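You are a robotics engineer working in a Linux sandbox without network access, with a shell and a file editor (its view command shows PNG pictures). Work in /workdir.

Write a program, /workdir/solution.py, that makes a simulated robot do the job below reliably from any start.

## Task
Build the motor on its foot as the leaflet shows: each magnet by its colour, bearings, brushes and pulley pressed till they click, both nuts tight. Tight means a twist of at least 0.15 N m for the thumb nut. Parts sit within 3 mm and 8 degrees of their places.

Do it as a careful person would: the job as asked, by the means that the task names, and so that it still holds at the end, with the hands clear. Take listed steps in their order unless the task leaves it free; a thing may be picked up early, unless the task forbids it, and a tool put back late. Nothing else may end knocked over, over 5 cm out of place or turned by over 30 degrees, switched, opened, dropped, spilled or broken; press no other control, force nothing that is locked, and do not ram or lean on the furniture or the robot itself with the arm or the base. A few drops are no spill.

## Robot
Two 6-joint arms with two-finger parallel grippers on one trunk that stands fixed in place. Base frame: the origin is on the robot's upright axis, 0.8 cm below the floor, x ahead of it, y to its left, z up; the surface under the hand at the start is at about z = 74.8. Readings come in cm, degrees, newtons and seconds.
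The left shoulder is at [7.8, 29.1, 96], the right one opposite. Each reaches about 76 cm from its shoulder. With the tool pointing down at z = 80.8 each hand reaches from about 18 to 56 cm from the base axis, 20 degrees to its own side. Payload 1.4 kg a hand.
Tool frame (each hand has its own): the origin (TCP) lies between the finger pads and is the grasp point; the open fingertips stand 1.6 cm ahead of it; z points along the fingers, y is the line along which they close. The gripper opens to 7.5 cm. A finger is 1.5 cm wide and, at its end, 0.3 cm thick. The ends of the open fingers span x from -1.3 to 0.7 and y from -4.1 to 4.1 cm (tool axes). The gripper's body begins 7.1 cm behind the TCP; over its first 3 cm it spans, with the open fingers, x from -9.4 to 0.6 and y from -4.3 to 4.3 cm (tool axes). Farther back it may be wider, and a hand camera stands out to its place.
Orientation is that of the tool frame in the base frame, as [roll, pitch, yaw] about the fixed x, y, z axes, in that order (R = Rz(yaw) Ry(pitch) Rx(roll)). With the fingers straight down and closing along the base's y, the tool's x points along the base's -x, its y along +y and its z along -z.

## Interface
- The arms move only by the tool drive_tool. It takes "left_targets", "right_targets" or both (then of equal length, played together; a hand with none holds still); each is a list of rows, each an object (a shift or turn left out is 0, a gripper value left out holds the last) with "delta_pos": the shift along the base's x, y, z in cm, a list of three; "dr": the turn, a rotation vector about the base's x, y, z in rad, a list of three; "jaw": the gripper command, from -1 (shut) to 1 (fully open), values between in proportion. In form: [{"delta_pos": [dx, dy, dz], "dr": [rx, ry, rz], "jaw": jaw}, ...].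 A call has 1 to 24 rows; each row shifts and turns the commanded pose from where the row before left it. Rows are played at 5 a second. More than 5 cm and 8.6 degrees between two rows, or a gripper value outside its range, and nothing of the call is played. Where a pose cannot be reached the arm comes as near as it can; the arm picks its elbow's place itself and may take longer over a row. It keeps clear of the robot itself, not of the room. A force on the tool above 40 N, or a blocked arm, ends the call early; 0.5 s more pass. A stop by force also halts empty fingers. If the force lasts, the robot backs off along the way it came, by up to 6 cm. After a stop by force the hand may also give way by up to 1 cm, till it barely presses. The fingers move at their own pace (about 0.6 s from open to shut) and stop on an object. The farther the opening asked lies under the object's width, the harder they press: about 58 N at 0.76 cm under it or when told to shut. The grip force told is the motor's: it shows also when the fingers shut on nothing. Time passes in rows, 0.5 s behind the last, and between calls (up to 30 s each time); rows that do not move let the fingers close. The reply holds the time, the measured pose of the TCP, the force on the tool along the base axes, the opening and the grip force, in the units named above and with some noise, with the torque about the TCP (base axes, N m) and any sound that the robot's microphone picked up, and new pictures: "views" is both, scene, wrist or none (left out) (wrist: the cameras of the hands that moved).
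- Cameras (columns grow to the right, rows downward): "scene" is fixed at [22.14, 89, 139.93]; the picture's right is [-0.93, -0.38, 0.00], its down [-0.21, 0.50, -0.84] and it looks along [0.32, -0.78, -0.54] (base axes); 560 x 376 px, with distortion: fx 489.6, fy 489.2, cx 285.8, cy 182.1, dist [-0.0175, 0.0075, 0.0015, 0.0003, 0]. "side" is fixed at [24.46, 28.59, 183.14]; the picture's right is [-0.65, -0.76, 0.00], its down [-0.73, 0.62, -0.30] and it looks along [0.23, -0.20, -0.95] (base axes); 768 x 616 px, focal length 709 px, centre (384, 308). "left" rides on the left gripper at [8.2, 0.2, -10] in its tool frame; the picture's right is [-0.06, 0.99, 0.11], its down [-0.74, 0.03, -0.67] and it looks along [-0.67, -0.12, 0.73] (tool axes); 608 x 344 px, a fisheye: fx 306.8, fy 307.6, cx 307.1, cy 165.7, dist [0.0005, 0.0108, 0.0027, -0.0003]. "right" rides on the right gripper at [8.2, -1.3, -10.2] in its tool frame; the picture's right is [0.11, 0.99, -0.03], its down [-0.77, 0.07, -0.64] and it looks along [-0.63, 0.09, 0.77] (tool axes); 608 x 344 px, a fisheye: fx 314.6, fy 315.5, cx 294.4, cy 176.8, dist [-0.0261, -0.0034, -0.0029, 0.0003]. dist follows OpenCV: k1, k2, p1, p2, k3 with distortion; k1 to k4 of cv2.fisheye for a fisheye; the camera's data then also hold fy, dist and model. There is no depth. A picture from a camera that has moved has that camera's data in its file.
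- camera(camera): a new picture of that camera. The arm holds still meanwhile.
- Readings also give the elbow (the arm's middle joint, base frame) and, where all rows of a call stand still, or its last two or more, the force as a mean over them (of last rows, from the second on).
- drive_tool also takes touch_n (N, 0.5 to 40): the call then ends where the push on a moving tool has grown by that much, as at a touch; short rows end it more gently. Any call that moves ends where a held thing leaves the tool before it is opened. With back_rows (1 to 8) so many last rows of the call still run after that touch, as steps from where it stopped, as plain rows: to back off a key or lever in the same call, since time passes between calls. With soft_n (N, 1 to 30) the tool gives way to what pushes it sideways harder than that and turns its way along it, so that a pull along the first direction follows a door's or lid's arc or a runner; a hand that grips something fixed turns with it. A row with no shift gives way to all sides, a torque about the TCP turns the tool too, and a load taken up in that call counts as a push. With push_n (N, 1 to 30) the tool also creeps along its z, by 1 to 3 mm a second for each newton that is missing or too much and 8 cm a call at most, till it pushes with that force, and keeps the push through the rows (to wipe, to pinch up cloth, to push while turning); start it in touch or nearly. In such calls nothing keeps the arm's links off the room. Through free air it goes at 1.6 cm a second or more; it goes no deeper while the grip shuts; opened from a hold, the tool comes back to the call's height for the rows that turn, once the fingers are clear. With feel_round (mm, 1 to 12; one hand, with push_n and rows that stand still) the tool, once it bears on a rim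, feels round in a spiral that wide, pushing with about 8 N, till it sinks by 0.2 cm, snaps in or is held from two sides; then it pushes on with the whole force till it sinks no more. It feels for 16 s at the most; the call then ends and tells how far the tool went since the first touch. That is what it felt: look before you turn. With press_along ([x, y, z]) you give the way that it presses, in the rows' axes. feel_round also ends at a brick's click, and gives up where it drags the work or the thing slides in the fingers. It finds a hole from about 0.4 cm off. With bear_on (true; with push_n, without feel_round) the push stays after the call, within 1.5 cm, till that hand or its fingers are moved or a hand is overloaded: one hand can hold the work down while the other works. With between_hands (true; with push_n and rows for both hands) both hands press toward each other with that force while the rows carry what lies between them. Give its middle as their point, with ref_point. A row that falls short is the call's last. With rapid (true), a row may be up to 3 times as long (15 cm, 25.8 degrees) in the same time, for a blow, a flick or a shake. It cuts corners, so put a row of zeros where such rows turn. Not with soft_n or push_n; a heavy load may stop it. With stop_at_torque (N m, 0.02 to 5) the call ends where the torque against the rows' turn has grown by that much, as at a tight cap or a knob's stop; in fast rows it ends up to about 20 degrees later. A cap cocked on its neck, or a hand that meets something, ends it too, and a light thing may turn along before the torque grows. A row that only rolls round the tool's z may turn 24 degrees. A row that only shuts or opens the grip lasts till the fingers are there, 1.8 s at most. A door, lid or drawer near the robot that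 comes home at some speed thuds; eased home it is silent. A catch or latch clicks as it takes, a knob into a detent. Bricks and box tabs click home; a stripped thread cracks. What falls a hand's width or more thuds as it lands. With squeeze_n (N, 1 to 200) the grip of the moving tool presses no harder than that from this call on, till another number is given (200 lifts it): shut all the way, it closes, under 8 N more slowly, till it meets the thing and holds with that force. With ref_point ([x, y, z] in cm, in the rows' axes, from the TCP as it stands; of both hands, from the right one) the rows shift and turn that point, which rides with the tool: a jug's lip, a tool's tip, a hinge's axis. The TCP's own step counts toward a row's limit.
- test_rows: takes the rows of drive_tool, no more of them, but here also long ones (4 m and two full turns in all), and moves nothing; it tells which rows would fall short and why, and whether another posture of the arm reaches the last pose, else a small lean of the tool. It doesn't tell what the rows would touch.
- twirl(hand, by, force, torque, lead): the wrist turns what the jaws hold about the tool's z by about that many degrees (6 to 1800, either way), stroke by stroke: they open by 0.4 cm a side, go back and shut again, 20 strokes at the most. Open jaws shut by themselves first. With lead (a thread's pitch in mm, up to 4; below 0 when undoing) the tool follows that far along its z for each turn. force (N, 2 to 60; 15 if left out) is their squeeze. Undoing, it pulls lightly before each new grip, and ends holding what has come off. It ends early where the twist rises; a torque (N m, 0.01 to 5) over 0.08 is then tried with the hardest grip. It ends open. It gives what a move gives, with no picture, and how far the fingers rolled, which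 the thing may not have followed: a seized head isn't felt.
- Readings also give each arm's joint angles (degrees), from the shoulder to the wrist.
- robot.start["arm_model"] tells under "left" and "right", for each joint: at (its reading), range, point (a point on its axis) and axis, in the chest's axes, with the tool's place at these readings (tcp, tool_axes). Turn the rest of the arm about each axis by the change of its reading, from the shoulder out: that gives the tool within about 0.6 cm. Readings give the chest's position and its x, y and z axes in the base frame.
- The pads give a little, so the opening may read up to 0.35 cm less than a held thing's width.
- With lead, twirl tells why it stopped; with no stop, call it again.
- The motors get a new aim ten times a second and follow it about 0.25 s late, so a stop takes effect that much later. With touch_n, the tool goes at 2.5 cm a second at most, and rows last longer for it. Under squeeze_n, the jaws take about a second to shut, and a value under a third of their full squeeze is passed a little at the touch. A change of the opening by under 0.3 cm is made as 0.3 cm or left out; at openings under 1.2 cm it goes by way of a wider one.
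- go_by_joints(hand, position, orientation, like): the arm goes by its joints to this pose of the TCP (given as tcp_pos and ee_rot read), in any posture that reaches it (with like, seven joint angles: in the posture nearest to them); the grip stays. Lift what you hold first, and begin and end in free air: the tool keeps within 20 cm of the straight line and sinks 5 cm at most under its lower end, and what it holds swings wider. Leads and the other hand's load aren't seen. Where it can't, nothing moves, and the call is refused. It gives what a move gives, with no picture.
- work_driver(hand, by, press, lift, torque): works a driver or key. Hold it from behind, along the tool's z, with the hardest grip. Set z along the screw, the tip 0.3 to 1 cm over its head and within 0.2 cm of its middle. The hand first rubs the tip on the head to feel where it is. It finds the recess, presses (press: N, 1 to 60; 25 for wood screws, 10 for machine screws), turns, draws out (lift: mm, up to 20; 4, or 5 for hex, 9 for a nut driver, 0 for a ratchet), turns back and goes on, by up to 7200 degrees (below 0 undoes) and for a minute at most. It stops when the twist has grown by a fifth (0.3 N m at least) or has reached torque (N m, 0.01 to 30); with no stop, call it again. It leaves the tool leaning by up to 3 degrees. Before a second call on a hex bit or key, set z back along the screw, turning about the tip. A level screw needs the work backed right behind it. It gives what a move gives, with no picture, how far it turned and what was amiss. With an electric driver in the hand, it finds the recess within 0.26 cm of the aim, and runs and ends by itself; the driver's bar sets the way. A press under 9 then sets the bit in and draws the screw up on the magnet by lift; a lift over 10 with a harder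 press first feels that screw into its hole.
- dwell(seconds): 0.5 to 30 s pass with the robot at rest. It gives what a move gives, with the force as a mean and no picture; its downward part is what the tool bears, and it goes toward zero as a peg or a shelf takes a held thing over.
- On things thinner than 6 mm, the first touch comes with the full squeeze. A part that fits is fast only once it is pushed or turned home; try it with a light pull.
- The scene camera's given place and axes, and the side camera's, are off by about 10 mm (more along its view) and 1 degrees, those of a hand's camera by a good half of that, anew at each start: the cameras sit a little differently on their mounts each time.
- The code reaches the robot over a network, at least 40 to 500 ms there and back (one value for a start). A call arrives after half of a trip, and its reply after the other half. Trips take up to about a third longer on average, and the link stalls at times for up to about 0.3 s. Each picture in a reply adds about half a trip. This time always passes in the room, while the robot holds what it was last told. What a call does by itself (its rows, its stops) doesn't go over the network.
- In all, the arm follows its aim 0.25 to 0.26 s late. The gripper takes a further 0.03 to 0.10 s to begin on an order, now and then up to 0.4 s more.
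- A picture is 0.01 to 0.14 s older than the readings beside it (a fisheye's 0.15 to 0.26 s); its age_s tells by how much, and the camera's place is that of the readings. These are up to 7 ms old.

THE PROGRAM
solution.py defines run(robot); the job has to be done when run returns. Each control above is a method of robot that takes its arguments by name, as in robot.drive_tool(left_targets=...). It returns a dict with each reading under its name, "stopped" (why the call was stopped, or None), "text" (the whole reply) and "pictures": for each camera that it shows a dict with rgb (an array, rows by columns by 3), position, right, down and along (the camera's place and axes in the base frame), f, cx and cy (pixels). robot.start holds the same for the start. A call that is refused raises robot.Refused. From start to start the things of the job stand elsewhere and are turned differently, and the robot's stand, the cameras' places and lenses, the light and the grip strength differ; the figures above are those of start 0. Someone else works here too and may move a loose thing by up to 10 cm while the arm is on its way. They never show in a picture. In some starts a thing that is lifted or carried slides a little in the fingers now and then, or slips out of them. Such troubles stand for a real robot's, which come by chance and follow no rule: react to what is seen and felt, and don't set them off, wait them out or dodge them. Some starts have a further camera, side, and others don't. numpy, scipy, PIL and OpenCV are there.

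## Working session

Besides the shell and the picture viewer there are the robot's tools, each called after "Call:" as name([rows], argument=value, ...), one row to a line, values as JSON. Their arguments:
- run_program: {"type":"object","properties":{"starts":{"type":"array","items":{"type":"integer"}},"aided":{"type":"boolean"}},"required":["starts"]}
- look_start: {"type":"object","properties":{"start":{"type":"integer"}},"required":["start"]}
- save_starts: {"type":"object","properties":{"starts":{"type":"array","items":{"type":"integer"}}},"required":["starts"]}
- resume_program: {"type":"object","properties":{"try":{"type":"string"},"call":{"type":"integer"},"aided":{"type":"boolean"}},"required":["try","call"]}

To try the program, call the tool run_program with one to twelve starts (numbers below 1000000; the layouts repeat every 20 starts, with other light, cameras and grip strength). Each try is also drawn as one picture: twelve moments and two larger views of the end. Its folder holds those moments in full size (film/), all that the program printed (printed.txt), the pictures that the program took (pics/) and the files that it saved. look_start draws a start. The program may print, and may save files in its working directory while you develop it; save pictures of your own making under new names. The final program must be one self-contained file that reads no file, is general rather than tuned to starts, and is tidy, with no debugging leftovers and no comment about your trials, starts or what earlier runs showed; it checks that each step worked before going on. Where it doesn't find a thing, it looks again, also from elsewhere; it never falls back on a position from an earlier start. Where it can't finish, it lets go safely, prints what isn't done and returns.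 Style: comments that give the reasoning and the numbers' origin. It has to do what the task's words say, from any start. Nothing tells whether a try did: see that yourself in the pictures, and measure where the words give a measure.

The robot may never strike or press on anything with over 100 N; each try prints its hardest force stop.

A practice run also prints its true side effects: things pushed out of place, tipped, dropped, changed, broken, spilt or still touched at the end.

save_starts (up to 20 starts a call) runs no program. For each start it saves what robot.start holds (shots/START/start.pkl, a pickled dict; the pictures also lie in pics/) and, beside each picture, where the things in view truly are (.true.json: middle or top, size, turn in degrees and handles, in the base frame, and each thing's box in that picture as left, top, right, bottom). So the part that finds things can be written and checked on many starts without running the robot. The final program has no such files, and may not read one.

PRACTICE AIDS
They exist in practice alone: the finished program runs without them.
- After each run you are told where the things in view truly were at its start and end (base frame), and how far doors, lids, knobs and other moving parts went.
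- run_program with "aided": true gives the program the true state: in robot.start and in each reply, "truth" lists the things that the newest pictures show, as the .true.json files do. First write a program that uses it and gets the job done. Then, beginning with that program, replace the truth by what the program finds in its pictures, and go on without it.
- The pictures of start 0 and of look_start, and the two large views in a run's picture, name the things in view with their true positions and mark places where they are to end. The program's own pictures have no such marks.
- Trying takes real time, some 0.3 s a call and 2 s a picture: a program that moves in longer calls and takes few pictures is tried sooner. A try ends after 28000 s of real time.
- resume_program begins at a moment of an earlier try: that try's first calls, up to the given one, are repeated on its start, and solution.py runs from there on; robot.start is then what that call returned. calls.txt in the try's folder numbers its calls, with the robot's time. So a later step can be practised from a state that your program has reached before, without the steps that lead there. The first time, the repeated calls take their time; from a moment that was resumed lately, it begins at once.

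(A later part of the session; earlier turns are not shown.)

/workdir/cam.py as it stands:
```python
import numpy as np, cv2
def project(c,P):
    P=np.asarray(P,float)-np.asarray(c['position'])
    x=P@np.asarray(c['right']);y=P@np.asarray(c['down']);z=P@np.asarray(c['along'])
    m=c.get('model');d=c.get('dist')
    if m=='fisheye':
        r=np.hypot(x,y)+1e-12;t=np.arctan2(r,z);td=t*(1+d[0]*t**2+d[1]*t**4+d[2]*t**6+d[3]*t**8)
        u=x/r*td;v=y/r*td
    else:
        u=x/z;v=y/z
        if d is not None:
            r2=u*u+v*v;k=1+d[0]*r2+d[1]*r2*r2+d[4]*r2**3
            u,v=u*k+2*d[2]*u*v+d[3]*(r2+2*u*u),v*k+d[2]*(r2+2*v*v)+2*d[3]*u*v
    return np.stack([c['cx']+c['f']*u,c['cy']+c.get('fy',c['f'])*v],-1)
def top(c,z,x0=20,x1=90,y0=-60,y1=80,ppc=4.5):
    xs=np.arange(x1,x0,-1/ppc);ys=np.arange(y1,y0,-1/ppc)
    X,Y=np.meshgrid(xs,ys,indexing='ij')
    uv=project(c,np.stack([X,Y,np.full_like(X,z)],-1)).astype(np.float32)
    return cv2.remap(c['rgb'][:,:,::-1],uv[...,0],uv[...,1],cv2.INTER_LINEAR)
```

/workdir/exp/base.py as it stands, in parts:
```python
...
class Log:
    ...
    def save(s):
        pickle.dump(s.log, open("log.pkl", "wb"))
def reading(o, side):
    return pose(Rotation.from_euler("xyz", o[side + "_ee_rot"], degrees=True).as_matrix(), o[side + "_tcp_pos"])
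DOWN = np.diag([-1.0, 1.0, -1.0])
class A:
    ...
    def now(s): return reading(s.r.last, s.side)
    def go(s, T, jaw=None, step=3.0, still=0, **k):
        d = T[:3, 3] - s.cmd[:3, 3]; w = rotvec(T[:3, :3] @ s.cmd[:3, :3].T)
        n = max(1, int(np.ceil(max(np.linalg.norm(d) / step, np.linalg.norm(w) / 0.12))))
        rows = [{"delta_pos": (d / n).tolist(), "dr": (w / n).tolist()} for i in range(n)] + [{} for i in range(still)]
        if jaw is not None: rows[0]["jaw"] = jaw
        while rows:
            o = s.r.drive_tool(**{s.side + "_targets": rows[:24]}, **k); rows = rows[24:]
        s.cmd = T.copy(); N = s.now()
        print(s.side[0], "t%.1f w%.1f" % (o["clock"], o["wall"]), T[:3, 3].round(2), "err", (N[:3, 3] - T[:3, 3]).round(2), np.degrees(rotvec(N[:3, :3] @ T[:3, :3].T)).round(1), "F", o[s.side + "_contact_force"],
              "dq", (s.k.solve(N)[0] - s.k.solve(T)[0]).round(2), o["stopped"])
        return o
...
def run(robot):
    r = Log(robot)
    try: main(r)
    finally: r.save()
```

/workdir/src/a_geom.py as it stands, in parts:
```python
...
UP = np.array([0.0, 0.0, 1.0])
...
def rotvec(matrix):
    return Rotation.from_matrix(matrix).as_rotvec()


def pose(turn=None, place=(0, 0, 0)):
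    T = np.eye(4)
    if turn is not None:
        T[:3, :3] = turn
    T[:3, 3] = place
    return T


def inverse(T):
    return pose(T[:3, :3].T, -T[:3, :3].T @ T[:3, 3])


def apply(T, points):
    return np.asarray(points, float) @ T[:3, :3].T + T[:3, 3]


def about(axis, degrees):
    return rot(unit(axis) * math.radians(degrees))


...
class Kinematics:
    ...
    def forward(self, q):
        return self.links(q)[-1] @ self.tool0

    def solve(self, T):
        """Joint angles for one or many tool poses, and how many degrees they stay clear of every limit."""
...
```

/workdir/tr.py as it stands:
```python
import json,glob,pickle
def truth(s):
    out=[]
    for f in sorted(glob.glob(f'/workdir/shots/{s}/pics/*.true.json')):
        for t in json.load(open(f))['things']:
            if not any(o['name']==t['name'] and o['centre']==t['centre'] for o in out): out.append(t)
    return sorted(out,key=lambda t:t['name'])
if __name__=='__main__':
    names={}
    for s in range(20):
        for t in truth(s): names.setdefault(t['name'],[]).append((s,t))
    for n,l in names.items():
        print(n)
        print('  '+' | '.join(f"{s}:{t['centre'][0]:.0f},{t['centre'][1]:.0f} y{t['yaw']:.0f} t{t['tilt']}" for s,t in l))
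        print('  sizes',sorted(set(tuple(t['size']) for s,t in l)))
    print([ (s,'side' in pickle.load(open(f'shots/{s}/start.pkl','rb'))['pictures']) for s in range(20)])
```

```bash
cd /workdir; cat >> exp/base.py <<'E'
def campose(p):
    u,_,vt=np.linalg.svd(np.array([p["right"],p["down"],p["along"]]).T)
    return pose(u@vt,p["position"])
def viewpose(a, P, az, el, d, zmin, offs=(0,8,15)):
    C = inverse(reading(a.r.start,a.side)) @ campose(a.r.start["pictures"][a.side])
    best=None
    for daz in range(-180,180,10):
      for sp in range(-60,61,15):
        for off in offs:
          A_=np.radians(az+daz); E=np.radians(el)
          z=np.array([np.cos(A_)*np.cos(E),np.sin(A_)*np.cos(E),-np.sin(E)]); x=np.array([-np.sin(A_),np.cos(A_),0])
          R=np.array([x,np.cross(z,x),z]).T@about([0,0,1],sp)@about([1,0,0],-off)
          T=pose(R,np.array(P)-z*d)@inverse(C)
          q,m=a.k.solve(T)
          low=apply(T,[[0,4.1,1.6],[0,-4.1,1.6],[-9.4,5,-7],[-9.4,-5,-7],[10,0,-8]])[:,2].min()
          if m>4 and low>zmin:
            c=abs(daz)+abs(sp)*.5+off*.3
            if best is None or c<best[0]: best=(c,T)
    return None if best is None else best[1]
def hop(a,T,z=93,**k):
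    U=a.cmd.copy(); U[2,3]=max(U[2,3],z); a.go(U,step=4)
    U=T.copy(); U[2,3]=max(U[2,3],z); a.go(U,step=4)
    return a.go(T,still=2,**k)
E
sed -i 's/^        print(s.side\[0\]/        if VERB or o["stopped"]: print(s.side[0]/' exp/base.py; echo "VERB=False" >> exp/base.py
cat > exp/e2.py <<'E'
def main(r):
    L = A(r, "left"); R = A(r, "right")
    th={}
    for t in r.start["truth"]: th.setdefault(t["name"],[]).append(t)
    z0=th["motor foot"][0]["foot_top_z"][0]
    def near(n,xy): return min(th[n],key=lambda t:np.hypot(t["centre"][0]-xy[0],t["centre"][1]-xy[1]))
    plan=[("motor foot",(56,14),1.5,[(-20,45,24,10),(-100,80,22,10),(60,60,22,10)]),
      ("steel motor can",(0,0),4,[(0,45,18,7),(-90,80,17,7)]),
      ("end shield",(0,0),0.5,[(20,50,20,4),(-70,80,16,3)]),
      ("blue magnet",(0,0),.5,[(0,45,16,2.2),(-90,35,16,2.2),(-90,80,15,2.2)]),
      ("red magnet",(0,0),.5,[(35,45,15,1.8),(-57,30,15,1.8),(120,80,15,1.8)]),
      ("black pulley",(0,0),.5,[(0,30,14,1.8),(-90,80,14,1.8)]),
      ("thumb nut",(42,29),.5,[(0,30,14,1.8),(-90,80,14,1.8)]),
      ("cooling fan",(0,0),1,[(0,35,14,2.3),(-90,80,14,2.3)]),
      ("copper armature",(0,0),5,[(-40,45,23,11.3),(-100,80,20,11.3),(-100,15,20,3)]),
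      ("yellow carbon brush",(44,6),.5,[(-90,45,15,1.5),(-120,80,14,1.5)]),
      ("ball bearing",(48,1),.5,[(-80,45,14,1.5),(-120,80,14,1.5)]),
      ]
    for n,xy,h,vs in plan:
        t=near(n,xy); P=[*t["centre"][:2],z0+h]
        for az,el,d,zm in vs:
            for dd in range(0,8):
                T=viewpose(L,P,az,el,d+dd,z0+zm+.6)
                if T is not None: break
            if T is None: print("none",n,az,el); continue
            o=hop(L,T,z=88,views="wrist"); print(len(r.log)-1,n[:8],end="; ")
    hop(L,pose(DOWN,[35,30,95]))
    hop(R,pose(DOWN,[35,-8,98]))
    T=viewpose(L,[37,-8,104],-90,0,32,88,offs=(0,8)); hop(L,T,views="both")
    R.go(pose(about(UP,90)@DOWN,[40,-12,98])); L.go(T,views="both")
    R.go(R.cmd,jaw=-1,still=4,views="wrist"); L.go(T,views="both")
E
cat src/a_geom.py exp/base.py exp/e2.py > solution.py
```

```text
(no output)
```

Call:
run_program(starts=[3], aided=true)

```text
start 3: the program ran to its end; ended at 195 s after 93 calls; force stops 0; side effects: none; picture: runs/003_start3/film.png
truly, at the start (base frame, cm): motor foot middle [55.5, 13.9, 78.1], turned 25.0 degrees; copper armature middle [33.5, 7.1, 78.8], turned -161.0 degrees; brass spacer middle [29.7, -10.0, 73.7], turned -18.0 degrees; steel motor can middle [54.4, 27.1, 76.4], turned 11.0 degrees; end shield middle [59.4, 39.5, 74.0], turned 115.0 degrees; cooling fan middle [28.9, 21.4, 74.3], turned 28.0 degrees; ball bearing middle [48.3, 1.3, 73.7], turned -177.0 degrees; red magnet middle [39.5, 54.6, 74.1], turned -147.0 degrees; blue magnet middle [47.9, 35.1, 74.1], turned 89.0 degrees; ball bearing middle [39.1, 1.2, 73.7], turned 139.0 degrees; yellow carbon brush middle [43.6, 5.7, 73.7], turned 41.0 degrees; yellow carbon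 brush middle [70.6, -3.0, 75.6], turned 109.0 degrees; thumb nut middle [41.9, 29.1, 74.0], turned 87.0 degrees; thumb nut middle [57.6, -5.5, 74.0], turned -80.0 degrees; black pulley middle [40.5, 35.3, 74.0], turned -28.0 degrees
truly, at the end (base frame, cm): motor foot middle [55.5, 13.9, 78.1], turned 25.0 degrees; copper armature middle [29.3, 13.3, 75.8], turned -149.0 degrees; brass spacer middle [29.7, -10.0, 73.7], turned -18.0 degrees; steel motor can middle [54.4, 27.1, 76.4], turned 11.0 degrees; end shield middle [59.4, 39.5, 74.0], turned 115.0 degrees; cooling fan middle [28.9, 21.4, 74.3], turned 28.0 degrees; ball bearing middle [48.3, 1.3, 73.7], turned -177.0 degrees; red magnet middle [39.5, 54.6, 74.1], turned -147.0 degrees; blue magnet middle [47.9, 35.1, 74.1], turned 89.0 degrees; ball bearing middle [39.1, 1.2, 73.7], turned 139.0 degrees; yellow carbon brush middle [43.6, 5.7, 73.7], turned 41.0 degrees; yellow carbon brush middle [70.6, -3.0, 75.6], turned 109.0 degrees; thumb nut middle [41.9, 29.1, 74.0], turned 87.0 degrees; thumb nut middle [57.6, -5.5, 74.0], turned -80.0 degrees; black pulley middle [40.5, 35.3, 74.0], turned -28.0 degrees; parts block middle [69.0, 1.8, 74.5], turned -71.0 degrees
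3 motor fo; 6 motor fo; 10 motor fo; 13 steel mo; 16 steel mo; 19 end shie; 22 end shie; 25 blue mag; 28 blue mag; 31 blue mag; 34 red magn; 37 red magn; 41 red magn; 44 black pu; 47 black pu; 50 thumb nu; 53 thumb nu; 56 cooling ; 59 cooling ; 62 copper a; 65 copper a; 68 copper a; 71 yellow c; 74 yellow c; 77 ball bea; 80 ball bea;
```

```bash
cd /workdir; cat > ut.py <<'E'
import pickle,glob,cv2,numpy as np,sys
sys.path.insert(0,'/workdir/src')
np.set_printoptions(suppress=True,precision=3,linewidth=200)
def rd(n): return glob.glob(f'/workdir/runs/{int(n):03d}_*')[0]
def load(n): return pickle.load(open(rd(n)+'/log.pkl','rb'))
def grid(ims,w,path='/tmp/a.png'):
    H=max(i.shape[0] for i in ims);W=max(i.shape[1] for i in ims)
    ims=[np.pad(i,((0,H-i.shape[0]),(0,W-i.shape[1]),(0,0))) for i in ims]
    while len(ims)%w: ims.append(ims[0]*0)
    cv2.imwrite(path,np.vstack([np.hstack(ims[i:i+w]) for i in range(0,len(ims),w)]))
def bgr(p): return np.ascontiguousarray(p['rgb'][:,:,::-1])
def lab(im,t):
    im=im.copy();cv2.putText(im,str(t),(4,16),0,.55,(0,255,255),1,cv2.LINE_AA);return im
E
python3 -c "
from ut import *
L=load(3)
grid([lab(bgr(L[i][2]['pictures']['left']),i) for i in (3,6,10,13,19,22,25,37,56)],3)
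"
```

```text
(no output)
```

View /tmp/a.png

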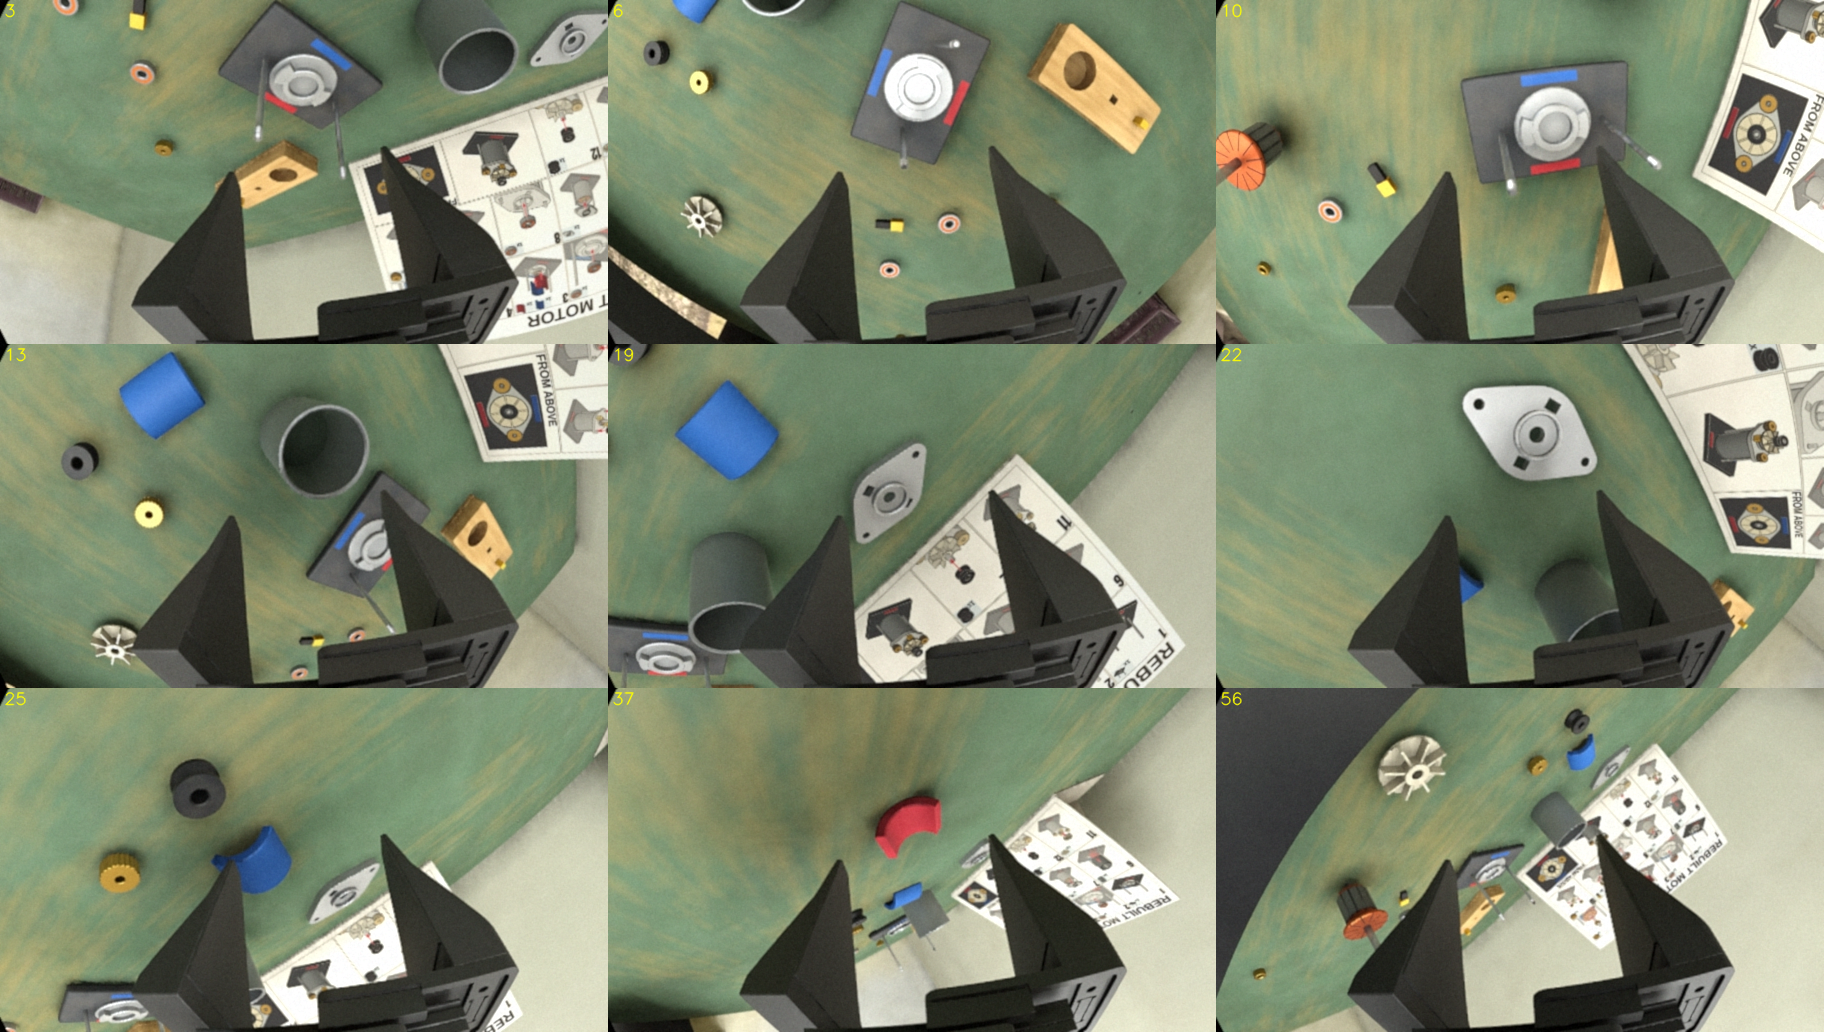

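```bash
cd /workdir; cat >> ut.py <<'E'
from cam import project
def look(p,P,half=4,n=380):
    """virtual pinhole view centred on P, world-up upright; half = half width in cm at P"""
    c=np.asarray(p['position']);z=np.asarray(P,float)-c;z/=np.linalg.norm(z)
    x=np.cross(z,[0,0,1]);x/=np.linalg.norm(x);y=np.cross(z,x)
    g=np.linspace(-half,half,n);U,V=np.meshgrid(g,g)
    uv=project(p,np.asarray(P)+U[...,None]*x+V[...,None]*y).astype(np.float32)
    return cv2.remap(bgr(p),uv[...,0],uv[...,1],cv2.INTER_LANCZOS4)
E
python3 -c "
from ut import *
L=load(3)
P=lambda i:L[i][2]['pictures']['left']
l=[(3,(55.5,13.9,75),4),(6,(55.5,13.9,75),4),(10,(55.5,13.9,75),4),(19,(59.4,39.5,74),4.5),(22,(59.4,39.5,74),4.5),
(25,(47.9,35.1,74),3.5),(37,(39.5,54.6,74),3.5),(44,(40.5,35.3,74),2.5),(50,(41.9,29.1,74),2.5),(53,(41.9,29.1,74),2.5),
(56,(28.9,21.4,74),3.5),(59,(28.9,21.4,74),3.5),(62,(33.5,7.1,78),6),(68,(29.3,13.3,75.8),7),(71,(43.6,5.7,73.7),2.5),(74,(43.6,5.7,73.7),2.5),(77,(48.3,1.3,73.7),2.5),(80,(48.3,1.3,73.7),2.5),(50,(55.5,13.9,78),7),(13,(54.4,27.1,76.4),5)]
grid([lab(look(P(i),c,h),i) for i,c,h in l],5)
grid([bgr(L[i][2]['pictures'][c])[::-1,::-1] for i,c in ((-5,'left'),(-3,'left'),(-1,'left'),(-2,'right'))],2,'/tmp/b.png')
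"
```

```text
(no output)
```

View /tmp/a.png

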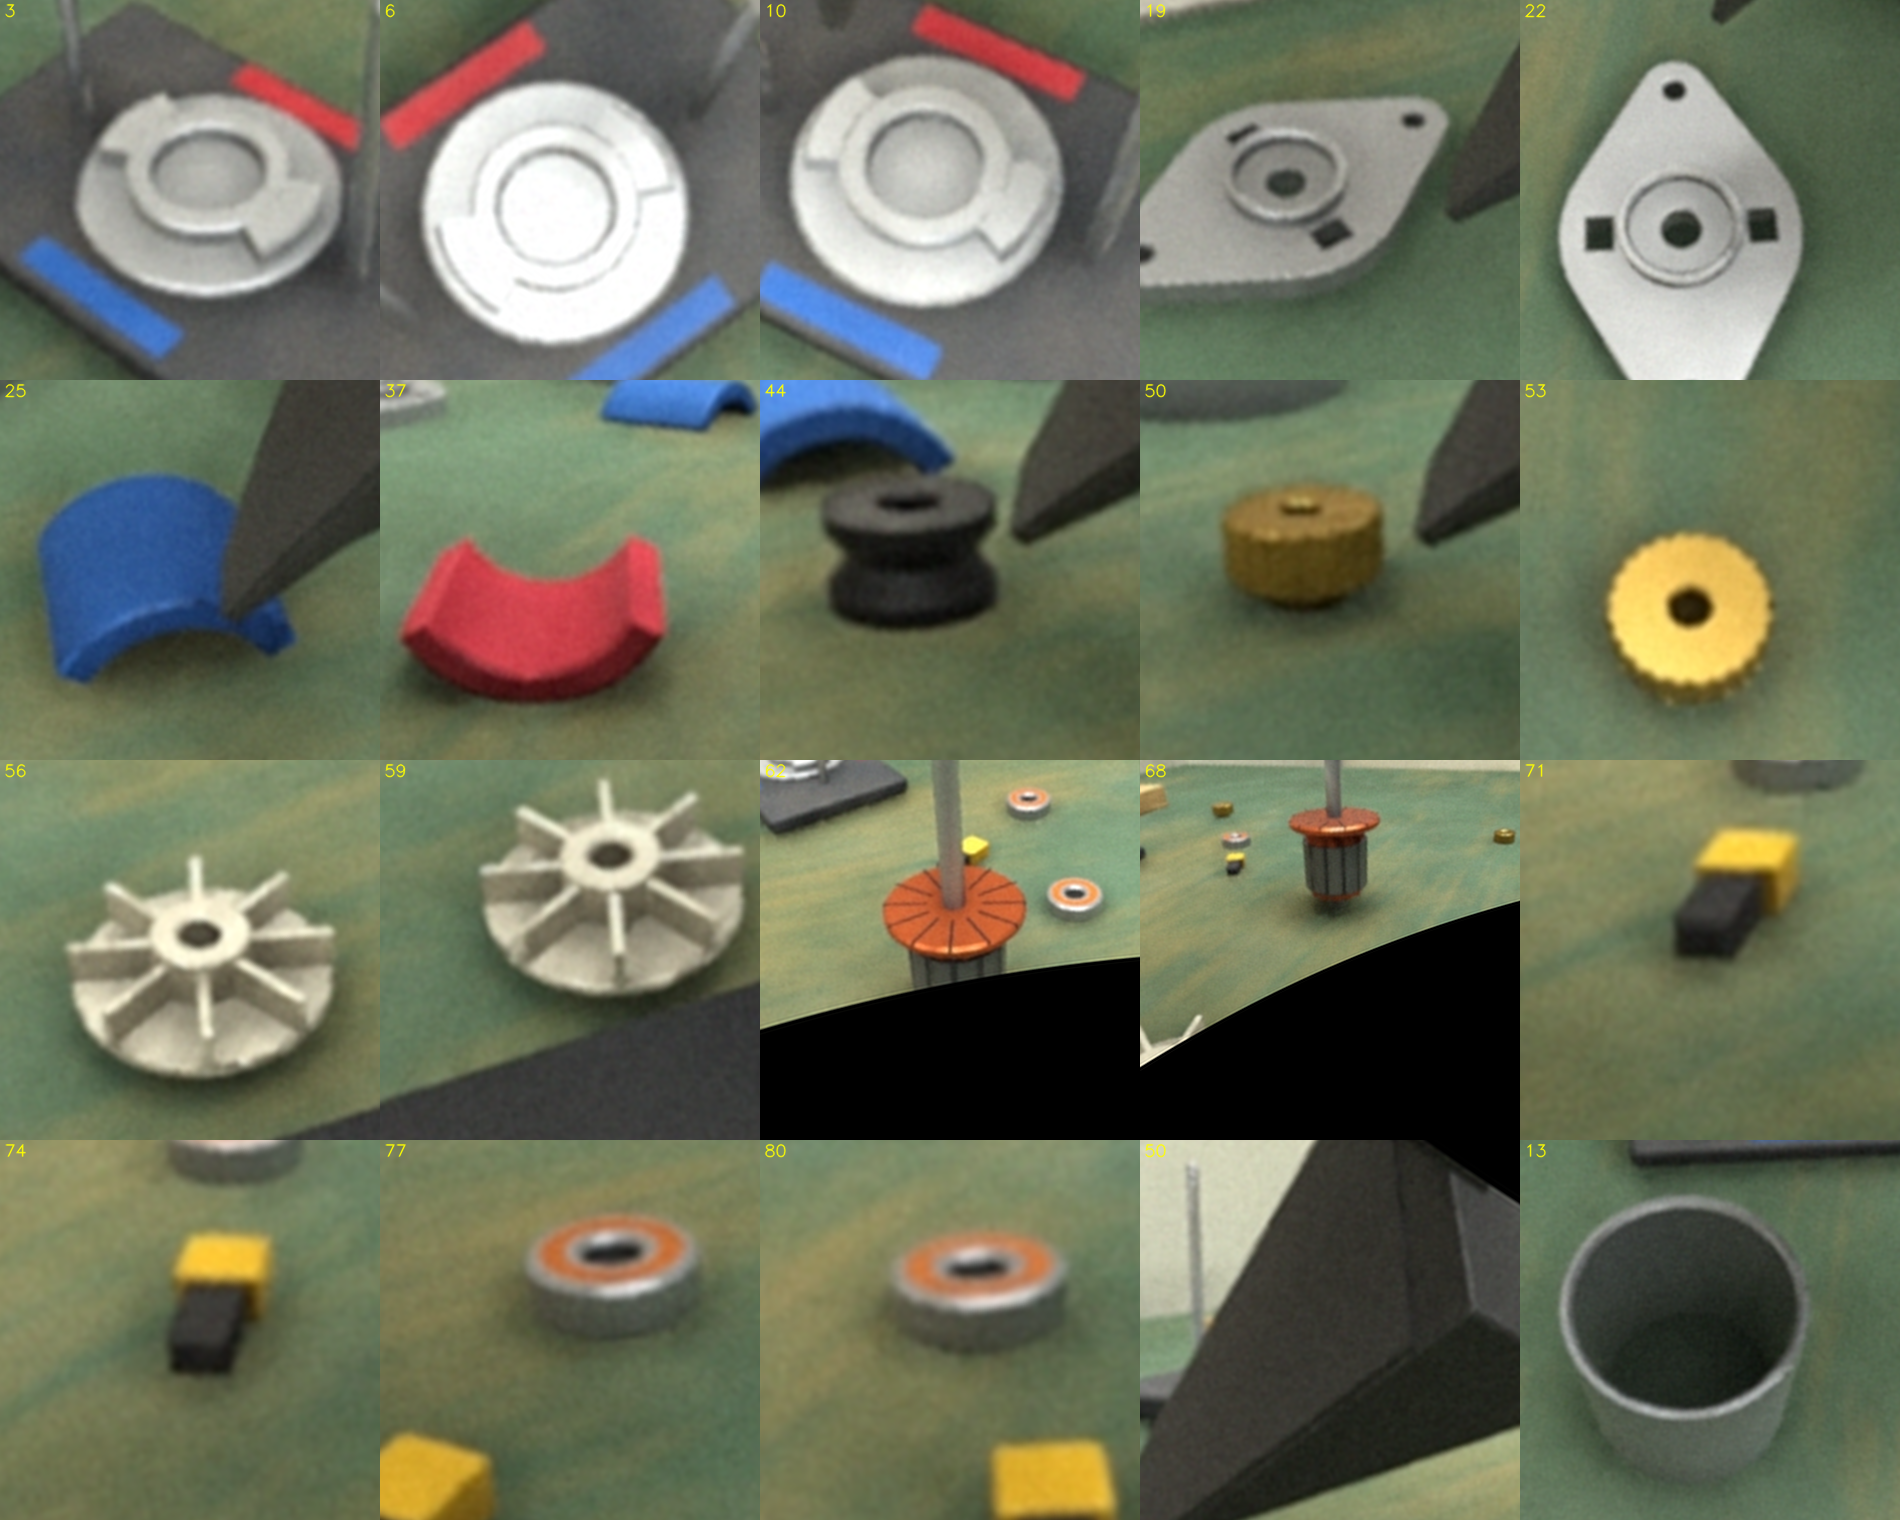

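View /tmp/b.png

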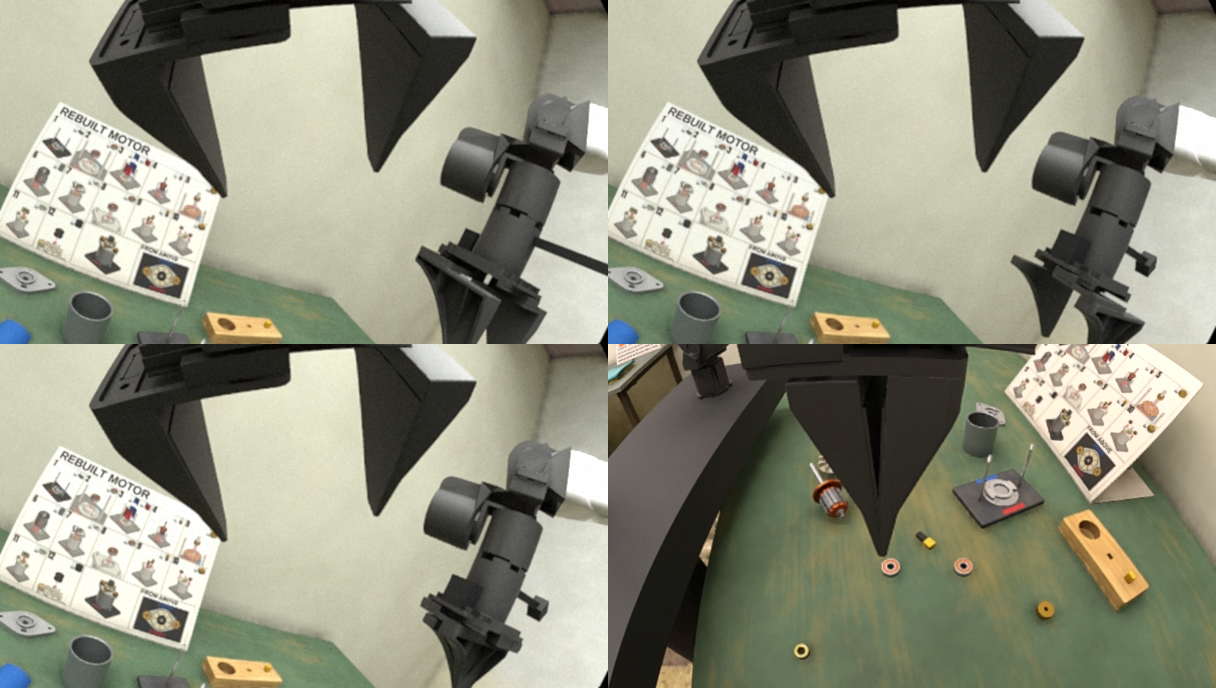

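```bash
cd /workdir
cat > exp/e3.py <<'E'
def play(a, qs, **k):
    rows=[]
    for q in qs:
        T=a.k.forward(q)
        rows.append({"delta_pos":(T[:3,3]-a.cmd[:3,3]).tolist(),"dr":rotvec(T[:3,:3]@a.cmd[:3,:3].T).tolist()}); a.cmd=T
    o=a.r.drive_tool(**{a.side+"_targets":rows},**k)
    if o["stopped"]: print("STOP",o["stopped"])
    return a.k.solve(a.now())[0]
def main(r):
    L = A(r, "left"); R = A(r, "right")
    rng=np.random.default_rng(0)
    R.go(pose(DOWN,[30,-35,99]))
    T0=pose(DOWN,[36,5,90]); L.go(T0)
    q0=L.k.solve(T0)[0]
    band=np.array([.55,1.1,.95,.95,.58,.75])
    f=open("res.txt","w")
    for name,a0,a1,n,hold in (("none",0,0,2,1),("d1.6-.6/16",1.6,.6,16,1),("d2.5-1/22",2.5,1.,22,1),("d1.3c/16",1.3,1.2,16,1),("d1.5-.7/h2",1.5,.7,11,2),("d2-1/10",2,1.,10,1),("d3-.8/22",3,.8,22,1)):
        E=[];P=[]
        for i in range(8):
            q=q0+rng.normal(0,3,6); qa=L.k.solve(L.cmd)[0]
            play(L,[qa+(q-qa)*t for t in (.2,.4,.6,.8,1)])
            qs=[q+band*a*(-1)**j for j,a in enumerate(np.linspace(a0,a1,n)) for h in range(hold)]+[q]
            m=play(L,qs); E.append(np.r_[m-q,np.sign(q-qa)]); P.append(L.now()[:3,3]-L.k.forward(q)[:3,3])
        E=np.array(E);P=np.array(P)
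        print(name,"mean",E[:,:6].mean(0).round(2),"sd",E[:,:6].std(0).round(2),"lag",(-(E[:,:6]-E[:,:6].mean(0))*E[:,6:]).mean(0).round(2),"pos sd",P.std(0).round(3),file=f)
    for i in range(3):
        T=pose(DOWN,[36+i,8-3*i,92+i])
        o=r.go_by_joints(hand="left",position=T[:3,3].tolist(),orientation=Rotation.from_matrix(T[:3,:3]).as_euler("xyz",degrees=True).tolist())
        q=L.k.solve(T)[0]; L.cmd=T
        print("gbj",o["clock"],(L.k.solve(L.now())[0]-q).round(2),file=f)
        m=play(L,[q+band*a*(-1)**j for j,a in enumerate(np.linspace(2.5,1,22))]+[q]); print(o["clock"],(m-q).round(2),file=f)
    f.close()
E
cat src/a_geom.py exp/base.py exp/e3.py > solution.py
```

```text
(no output)
```

Call:
run_program(starts=[0,5,8], aided=true)

```text
start 0: the program crashed; ended at 31 s after 20 calls; force stops 0; side effects: none; picture: runs/004_start0/film.png
truly, at the start (base frame, cm): motor foot middle [56.0, 5.6, 79.5], turned -121.0 degrees; copper armature middle [43.8, -2.1, 80.2], turned 1.0 degrees; brass spacer middle [51.8, -12.3, 75.2], turned -32.0 degrees; steel motor can middle [57.6, 37.4, 77.9], turned -99.0 degrees; end shield middle [34.4, 6.6, 75.5], turned -11.0 degrees; cooling fan middle [68.2, 47.6, 75.8], turned 114.0 degrees; ball bearing middle [47.2, -9.5, 75.2], turned -47.0 degrees; red magnet middle [37.0, 17.5, 77.0], turned -90.0 degrees; blue magnet middle [66.6, 17.4, 75.6], turned 10.0 degrees; ball bearing middle [47.1, -19.1, 75.2], turned -102.0 degrees; yellow carbon brush middle [67.9, -7.0, 75.2], turned 21.0 degrees; yellow carbon brush middle [59.2, -24.3, 75.2], turned 62.0 degrees; thumb nut middle [52.2, -20.5, 75.5], turned -167.0 degrees; thumb nut middle [41.8, -18.5, 75.5], turned 65.0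 degrees; black pulley middle [30.8, 21.4, 75.5], turned -92.0 degrees; parts block middle [59.7, -11.5, 76.0], turned -87.0 degrees
truly, at the end (base frame, cm): motor foot middle [56.0, 5.6, 79.5], turned -121.0 degrees; copper armature middle [43.8, -2.1, 80.2], turned 1.0 degrees; brass spacer middle [51.8, -12.3, 75.2], turned -32.0 degrees; steel motor can middle [57.6, 37.4, 77.9], turned -99.0 degrees; end shield middle [34.4, 6.6, 75.5], turned -11.0 degrees; cooling fan middle [68.2, 47.6, 75.8], turned 114.0 degrees; ball bearing middle [47.2, -9.5, 75.2], turned -47.0 degrees; red magnet middle [37.0, 17.5, 77.0], turned -90.0 degrees; blue magnet middle [66.6, 17.4, 75.6], turned 10.0 degrees; ball bearing middle [47.1, -19.1, 75.2], turned -102.0 degrees; yellow carbon brush middle [67.9, -7.0, 75.2], turned 21.0 degrees; yellow carbon brush middle [59.2, -24.3, 75.2], turned 62.0 degrees; thumb nut middle [52.2, -20.5, 75.5], turned -167.0 degrees; thumb nut middle [41.8, -18.5, 75.5], turned 65.0 degrees; black pulley middle [30.8, 21.4, 75.5], turned -92.0 degrees; parts block middle [59.7, -11.5, 76.0], turned -87.0 degrees
Traceback (most recent call last):
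  File "solution.py", line 152, in run
    try: main(r)
         ~~~~^^^
  File "solution.py", line 200, in main
    m=play(L,qs); E.append(np.r_[m-q,np.sign(q-qa)]); P.append(L.now()[:3,3]-L.k.forward(q)[:3,3])
  File "solution.py", line 183, in play
    o=a.r.drive_tool(**{a.side+"_targets":rows},**k)
  File "solution.py", line 124, in g
    o = f(**k); o["wall"] = time.time() - t
Refused: row 2 steps farther than a row can; nothing moved

start 5: the program crashed; ended at 28 s after 20 calls; force stops 0; side effects: none; picture: runs/004_start5/film.png
truly, at the start (base frame, cm): motor foot middle [57.8, -8.1, 78.2], turned -93.0 degrees; copper armature middle [64.2, 2.3, 78.8], turned 172.0 degrees; brass spacer middle [45.9, -7.4, 74.1], turned -150.0 degrees; steel motor can middle [51.2, 18.9, 76.6], turned 160.0 degrees; end shield middle [36.5, 10.0, 74.3], turned -24.0 degrees; cooling fan middle [40.2, -4.7, 74.7], turned 163.0 degrees; ball bearing middle [47.5, -11.7, 74.1], turned -97.0 degrees; red magnet middle [69.1, 11.3, 74.4], turned -85.0 degrees; blue magnet middle [58.3, 38.4, 74.4], turned 65.0 degrees; ball bearing middle [50.1, -17.8, 74.1], turned 143.0 degrees; yellow carbon brush middle [65.0, -20.7, 74.1], turned -56.0 degrees; yellow carbon brush middle [68.7, -26.3, 74.1], turned 73.0 degrees; thumb nut middle [52.6, 29.2, 74.3], turned -46.0 degrees; thumb nut middle [51.9, -39.8, 74.3], turned -62.0 degrees; black pulley middle [54.8, -35.2, 74.4], turned -80.0 degrees; parts block middle [53.8, -23.3, 74.9], turned -138.0 degrees
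truly, at the end (base frame, cm): motor foot middle [57.8, -8.1, 78.2], turned -93.0 degrees; copper armature middle [64.2, 2.3, 78.8], turned 172.0 degrees; brass spacer middle [45.9, -7.4, 74.1], turned -150.0 degrees; steel motor can middle [51.2, 18.9, 76.6], turned 160.0 degrees; end shield middle [36.5, 10.0, 74.3], turned -24.0 degrees; cooling fan middle [40.2, -4.7, 74.7], turned 163.0 degrees; ball bearing middle [47.5, -11.7, 74.1], turned -97.0 degrees; red magnet middle [69.1, 11.3, 74.4], turned -85.0 degrees; blue magnet middle [58.3, 38.4, 74.4], turned 65.0 degrees; ball bearing middle [50.1, -17.8, 74.1], turned 143.0 degrees; yellow carbon brush middle [65.0, -20.7, 74.1], turned -56.0 degrees; yellow carbon brush middle [68.7, -26.3, 74.1], turned 73.0 degrees; thumb nut middle [52.6, 29.2, 74.3], turned -46.0 degrees; thumb nut middle [51.9, -39.8, 74.3], turned -62.0 degrees; black pulley middle [54.8, -35.2, 74.4], turned -80.0 degrees; parts block middle [53.8, -23.3, 74.9], turned -138.0 degrees
Traceback (most recent call last):
  File "solution.py", line 152, in run
    try: main(r)
         ~~~~^^^
  File "solution.py", line 200, in main
    m=play(L,qs); E.append(np.r_[m-q,np.sign(q-qa)]); P.append(L.now()[:3,3]-L.k.forward(q)[:3,3])
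  File "solution.py", line 183, in play
    o=a.r.drive_tool(**{a.side+"_targets":rows},**k)
  File "solution.py", line 124, in g
    o = f(**k); o["wall"] = time.time() - t
Refused: row 2 steps farther than a row can; nothing moved

start 8: the program crashed; ended at 33 s after 20 calls; force stops 0; side effects: none; picture: runs/004_start8/film.png
truly, at the start (base frame, cm): motor foot middle [56.9, -5.8, 79.5], turned -126.0 degrees; copper armature middle [45.3, -15.1, 80.2], turned 80.0 degrees; brass spacer middle [53.3, 8.7, 75.1], turned -103.0 degrees; steel motor can middle [40.8, 31.7, 77.8], turned -108.0 degrees; end shield middle [45.1, 14.8, 75.3], turned -83.0 degrees; cooling fan middle [52.3, -40.3, 75.7], turned -138.0 degrees; ball bearing middle [52.0, -20.2, 75.1], turned -180.0 degrees; red magnet middle [60.8, 36.4, 75.4], turned 126.0 degrees; blue magnet middle [59.3, 24.5, 75.4], turned 37.0 degrees; ball bearing middle [32.3, -14.7, 75.1], turned -75.0 degrees; yellow carbon brush middle [55.0, -33.0, 75.1], turned -138.0 degrees; yellow carbon brush middle [66.9, -34.8, 75.1], turned 140.0 degrees; thumb nut middle [50.5, -27.1, 75.3], turned 113.0 degrees; thumb nut middle [64.2, 7.5, 75.3], turned 138.0 degrees; black pulley middle [40.9, 3.9, 75.4], turned 54.0 degrees
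truly, at the end (base frame, cm): motor foot middle [56.9, -5.8, 79.5], turned -126.0 degrees; copper armature middle [45.3, -15.1, 80.2], turned 80.0 degrees; brass spacer middle [53.3, 8.7, 75.1], turned -103.0 degrees; steel motor can middle [40.8, 31.7, 77.8], turned -108.0 degrees; end shield middle [45.1, 14.8, 75.3], turned -83.0 degrees; cooling fan middle [52.3, -40.3, 75.7], turned -138.0 degrees; ball bearing middle [52.0, -20.2, 75.1], turned -180.0 degrees; red magnet middle [60.8, 36.4, 75.4], turned 126.0 degrees; blue magnet middle [59.3, 24.5, 75.4], turned 37.0 degrees; ball bearing middle [32.3, -14.7, 75.1], turned -75.0 degrees; yellow carbon brush middle [55.0, -33.0, 75.1], turned -138.0 degrees; yellow carbon brush middle [66.9, -34.8, 75.1], turned 140.0 degrees; thumb nut middle [50.5, -27.1, 75.3], turned 113.0 degrees; thumb nut middle [64.2, 7.5, 75.3], turned 138.0 degrees; black pulley middle [40.9, 3.9, 75.4], turned 54.0 degrees; parts block middle [63.3, -22.9, 75.9], turned -86.0 degrees
Traceback (most recent call last):
  File "solution.py", line 152, in run
    try: main(r)
         ~~~~^^^
  File "solution.py", line 200, in main
    m=play(L,qs); E.append(np.r_[m-q,np.sign(q-qa)]); P.append(L.now()[:3,3]-L.k.forward(q)[:3,3])
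  File "solution.py", line 183, in play
    o=a.r.drive_tool(**{a.side+"_targets":rows},**k)
  File "solution.py", line 124, in g
    o = f(**k); o["wall"] = time.time() - t
Refused: row 2 steps farther than a row can; nothing moved
```

```bash
cd /workdir; cat runs/00[456]*/res.txt; python3 -c "
from ut import *
for n in (4,5,6): L=load(n); print(sum(o.get('wall',0) for _,_,o in L))"
```

```text
none mean [-0.18  0.33 -0.26  0.32  0.25 -0.35] sd [0.33 1.31 0.85 0.95 0.58 0.57] lag [0.26 0.85 0.73 0.77 0.46 0.46] pos sd [0.5   0.47  0.947]
none mean [-0.22  0.32  0.07 -0.12  0.23 -0.51] sd [0.28 1.36 0.94 0.73 0.45 0.48] lag [0.21 0.76 0.91 0.63 0.32 0.38] pos sd [0.558 0.421 0.946]
none mean [-0.34  0.3  -0.03 -0.06  0.23 -0.43] sd [0.28 1.28 0.91 0.74 0.6  0.49] lag [0.24 0.74 0.86 0.71 0.47 0.41] pos sd [0.559 0.404 0.959]
11.464404582977295Traceback (most recent call last):
  File "<string>", line 3, in <module>
    for n in (4,5,6): L=load(n); print(sum(o.get('wall',0) for _,_,o in L))
                        ~~~~^^^
  File "/workdir/ut.py", line 5, in load
    def load(n): return pickle.load(open(rd(n)+'/log.pkl','rb'))
                                         ~~^^^
  File "/workdir/ut.py", line 4, in rd
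    def rd(n): return glob.glob(f'/workdir/runs/{int(n):03d}_*')[0]
                      ~~~~~~~~~~~~~~~~~~~~~~~~~~~~~~~~~~~~~~~~~~^^^
IndexError: list index out of range
```

```bash
cd /workdir; python3 - <<'E'
s=open('exp/base.py').read()
s=s.replace("    finally: r.save()","    except Exception as e:\n        import traceback; open('err.txt','w').write(traceback.format_exc()); print('CRASH',repr(e)[:150])\n    finally: r.save()")
open('exp/base.py','w').write(s)
s=open('ut.py').read()
s=s.replace("def rd(n): return glob.glob(f'/workdir/runs/{int(n):03d}_*')[0]","def rd(n,s='*'): return glob.glob(f'/workdir/runs/{int(n):03d}_start{s}')[0]").replace("def load(n): return pickle.load(open(rd(n)","def load(n,s='*'): return pickle.load(open(rd(n,s)")
open('ut.py','w').write(s)
E
sed -i 's/band=np.array(\[.55,1.1,.95,.95,.58,.75\])/band=np.array([.55,1.1,-.95,.95,-.58,.75])/; s/("d3-.8\/22",3,.8,22,1)/("d1.1-.5h2",1.2,.7,11,2)/; s/("none",0,0,2,1),//' exp/e3.py;  cat src/a_geom.py exp/base.py exp/e3.py > solution.py
```

```text
(no output)
```

Call:
run_program(starts=[0,5], aided=true)

```text
start 0: the program ran to its end; ended at 330 s after 104 calls; force stops 0; side effects: none; picture: runs/005_start0/film.png
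truly, at the start (base frame, cm): motor foot middle [56.0, 5.6, 79.5], turned -121.0 degrees; copper armature middle [43.8, -2.1, 80.2], turned 1.0 degrees; brass spacer middle [51.8, -12.3, 75.2], turned -32.0 degrees; steel motor can middle [57.6, 37.4, 77.9], turned -99.0 degrees; end shield middle [34.4, 6.6, 75.5], turned -11.0 degrees; cooling fan middle [68.2, 47.6, 75.8], turned 114.0 degrees; ball bearing middle [47.2, -9.5, 75.2], turned -47.0 degrees; red magnet middle [37.0, 17.5, 77.0], turned -90.0 degrees; blue magnet middle [66.6, 17.4, 75.6], turned 10.0 degrees; ball bearing middle [47.1, -19.1, 75.2], turned -102.0 degrees; yellow carbon brush middle [67.9, -7.0, 75.2], turned 21.0 degrees; yellow carbon brush middle [59.2, -24.3, 75.2], turned 62.0 degrees; thumb nut middle [52.2, -20.5, 75.5], turned -167.0 degrees; thumb nut middle [41.8, -18.5, 75.5], turned 65.0 degrees; black pulley middle [30.8, 21.4, 75.5], turned -92.0 degrees; parts block middle [59.7, -11.5, 76.0], turned -87.0 degrees
truly, at the end (base frame, cm): motor foot middle [56.0, 5.6, 79.5], turned -121.0 degrees; copper armature middle [43.8, -2.1, 80.2], turned 1.0 degrees; brass spacer middle [51.8, -12.3, 75.2], turned -32.0 degrees; steel motor can middle [57.6, 37.4, 77.9], turned -99.0 degrees; end shield middle [34.4, 6.6, 75.5], turned -11.0 degrees; cooling fan middle [68.2, 47.6, 75.8], turned 114.0 degrees; ball bearing middle [47.2, -9.5, 75.2], turned -47.0 degrees; red magnet middle [37.0, 17.5, 77.0], turned -90.0 degrees; blue magnet middle [66.6, 17.4, 75.6], turned 10.0 degrees; ball bearing middle [47.1, -19.1, 75.2], turned -102.0 degrees; yellow carbon brush middle [67.9, -7.0, 75.2], turned 21.0 degrees; yellow carbon brush middle [59.2, -24.3, 75.2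], turned 62.0 degrees; thumb nut middle [52.2, -20.5, 75.5], turned -167.0 degrees; thumb nut middle [41.8, -18.5, 75.5], turned 65.0 degrees; black pulley middle [30.8, 21.4, 75.5], turned -92.0 degrees; parts block middle [59.7, -11.5, 76.0], turned -87.0 degrees

start 5: the program ran to its end; ended at 309 s after 104 calls; force stops 0; side effects: none; picture: runs/005_start5/film.png
truly, at the start (base frame, cm): motor foot middle [57.8, -8.1, 78.2], turned -93.0 degrees; copper armature middle [64.2, 2.3, 78.8], turned 172.0 degrees; brass spacer middle [45.9, -7.4, 74.1], turned -150.0 degrees; steel motor can middle [51.2, 18.9, 76.6], turned 160.0 degrees; end shield middle [36.5, 10.0, 74.3], turned -24.0 degrees; cooling fan middle [40.2, -4.7, 74.7], turned 163.0 degrees; ball bearing middle [47.5, -11.7, 74.1], turned -97.0 degrees; red magnet middle [69.1, 11.3, 74.4], turned -85.0 degrees; blue magnet middle [58.3, 38.4, 74.4], turned 65.0 degrees; ball bearing middle [50.1, -17.8, 74.1], turned 143.0 degrees; yellow carbon brush middle [65.0, -20.7, 74.1], turned -56.0 degrees; yellow carbon brush middle [68.7, -26.3, 74.1], turned 73.0 degrees; thumb nut middle [52.6, 29.2, 74.3], turned -46.0 degrees; thumb nut middle [51.9, -39.8, 74.3], turned -62.0 degrees; black pulley middle [54.8, -35.2, 74.4], turned -80.0 degrees; parts block middle [53.8, -23.3, 74.9], turned -138.0 degrees
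truly, at the end (base frame, cm): motor foot middle [57.8, -8.1, 78.2], turned -93.0 degrees; copper armature middle [64.2, 2.3, 78.8], turned 172.0 degrees; brass spacer middle [45.9, -7.4, 74.1], turned -150.0 degrees; steel motor can middle [51.2, 18.9, 76.6], turned 160.0 degrees; end shield middle [36.5, 10.0, 74.3], turned -24.0 degrees; cooling fan middle [40.2, -4.7, 74.7], turned 163.0 degrees; ball bearing middle [47.5, -11.7, 74.1], turned -97.0 degrees; red magnet middle [69.1, 11.3, 74.4], turned -85.0 degrees; blue magnet middle [58.3, 38.4, 74.4], turned 65.0 degrees; ball bearing middle [50.1, -17.8, 74.1], turned 143.0 degrees; yellow carbon brush middle [65.0, -20.7, 74.1], turned -56.0 degrees; yellow carbon brush middle [68.7, -26.3, 74.1], turned 73.0 degrees; thumb nut middle [52.6, 29.2, 74.3], turned -46.0 degrees; thumb nut middle [51.9, -39.8, 74.3], turned -62.0 degrees; black pulley middle [54.8, -35.2, 74.4], turned -80.0 degrees; parts block middle [53.8, -23.3, 74.9], turned -138.0 degrees
```

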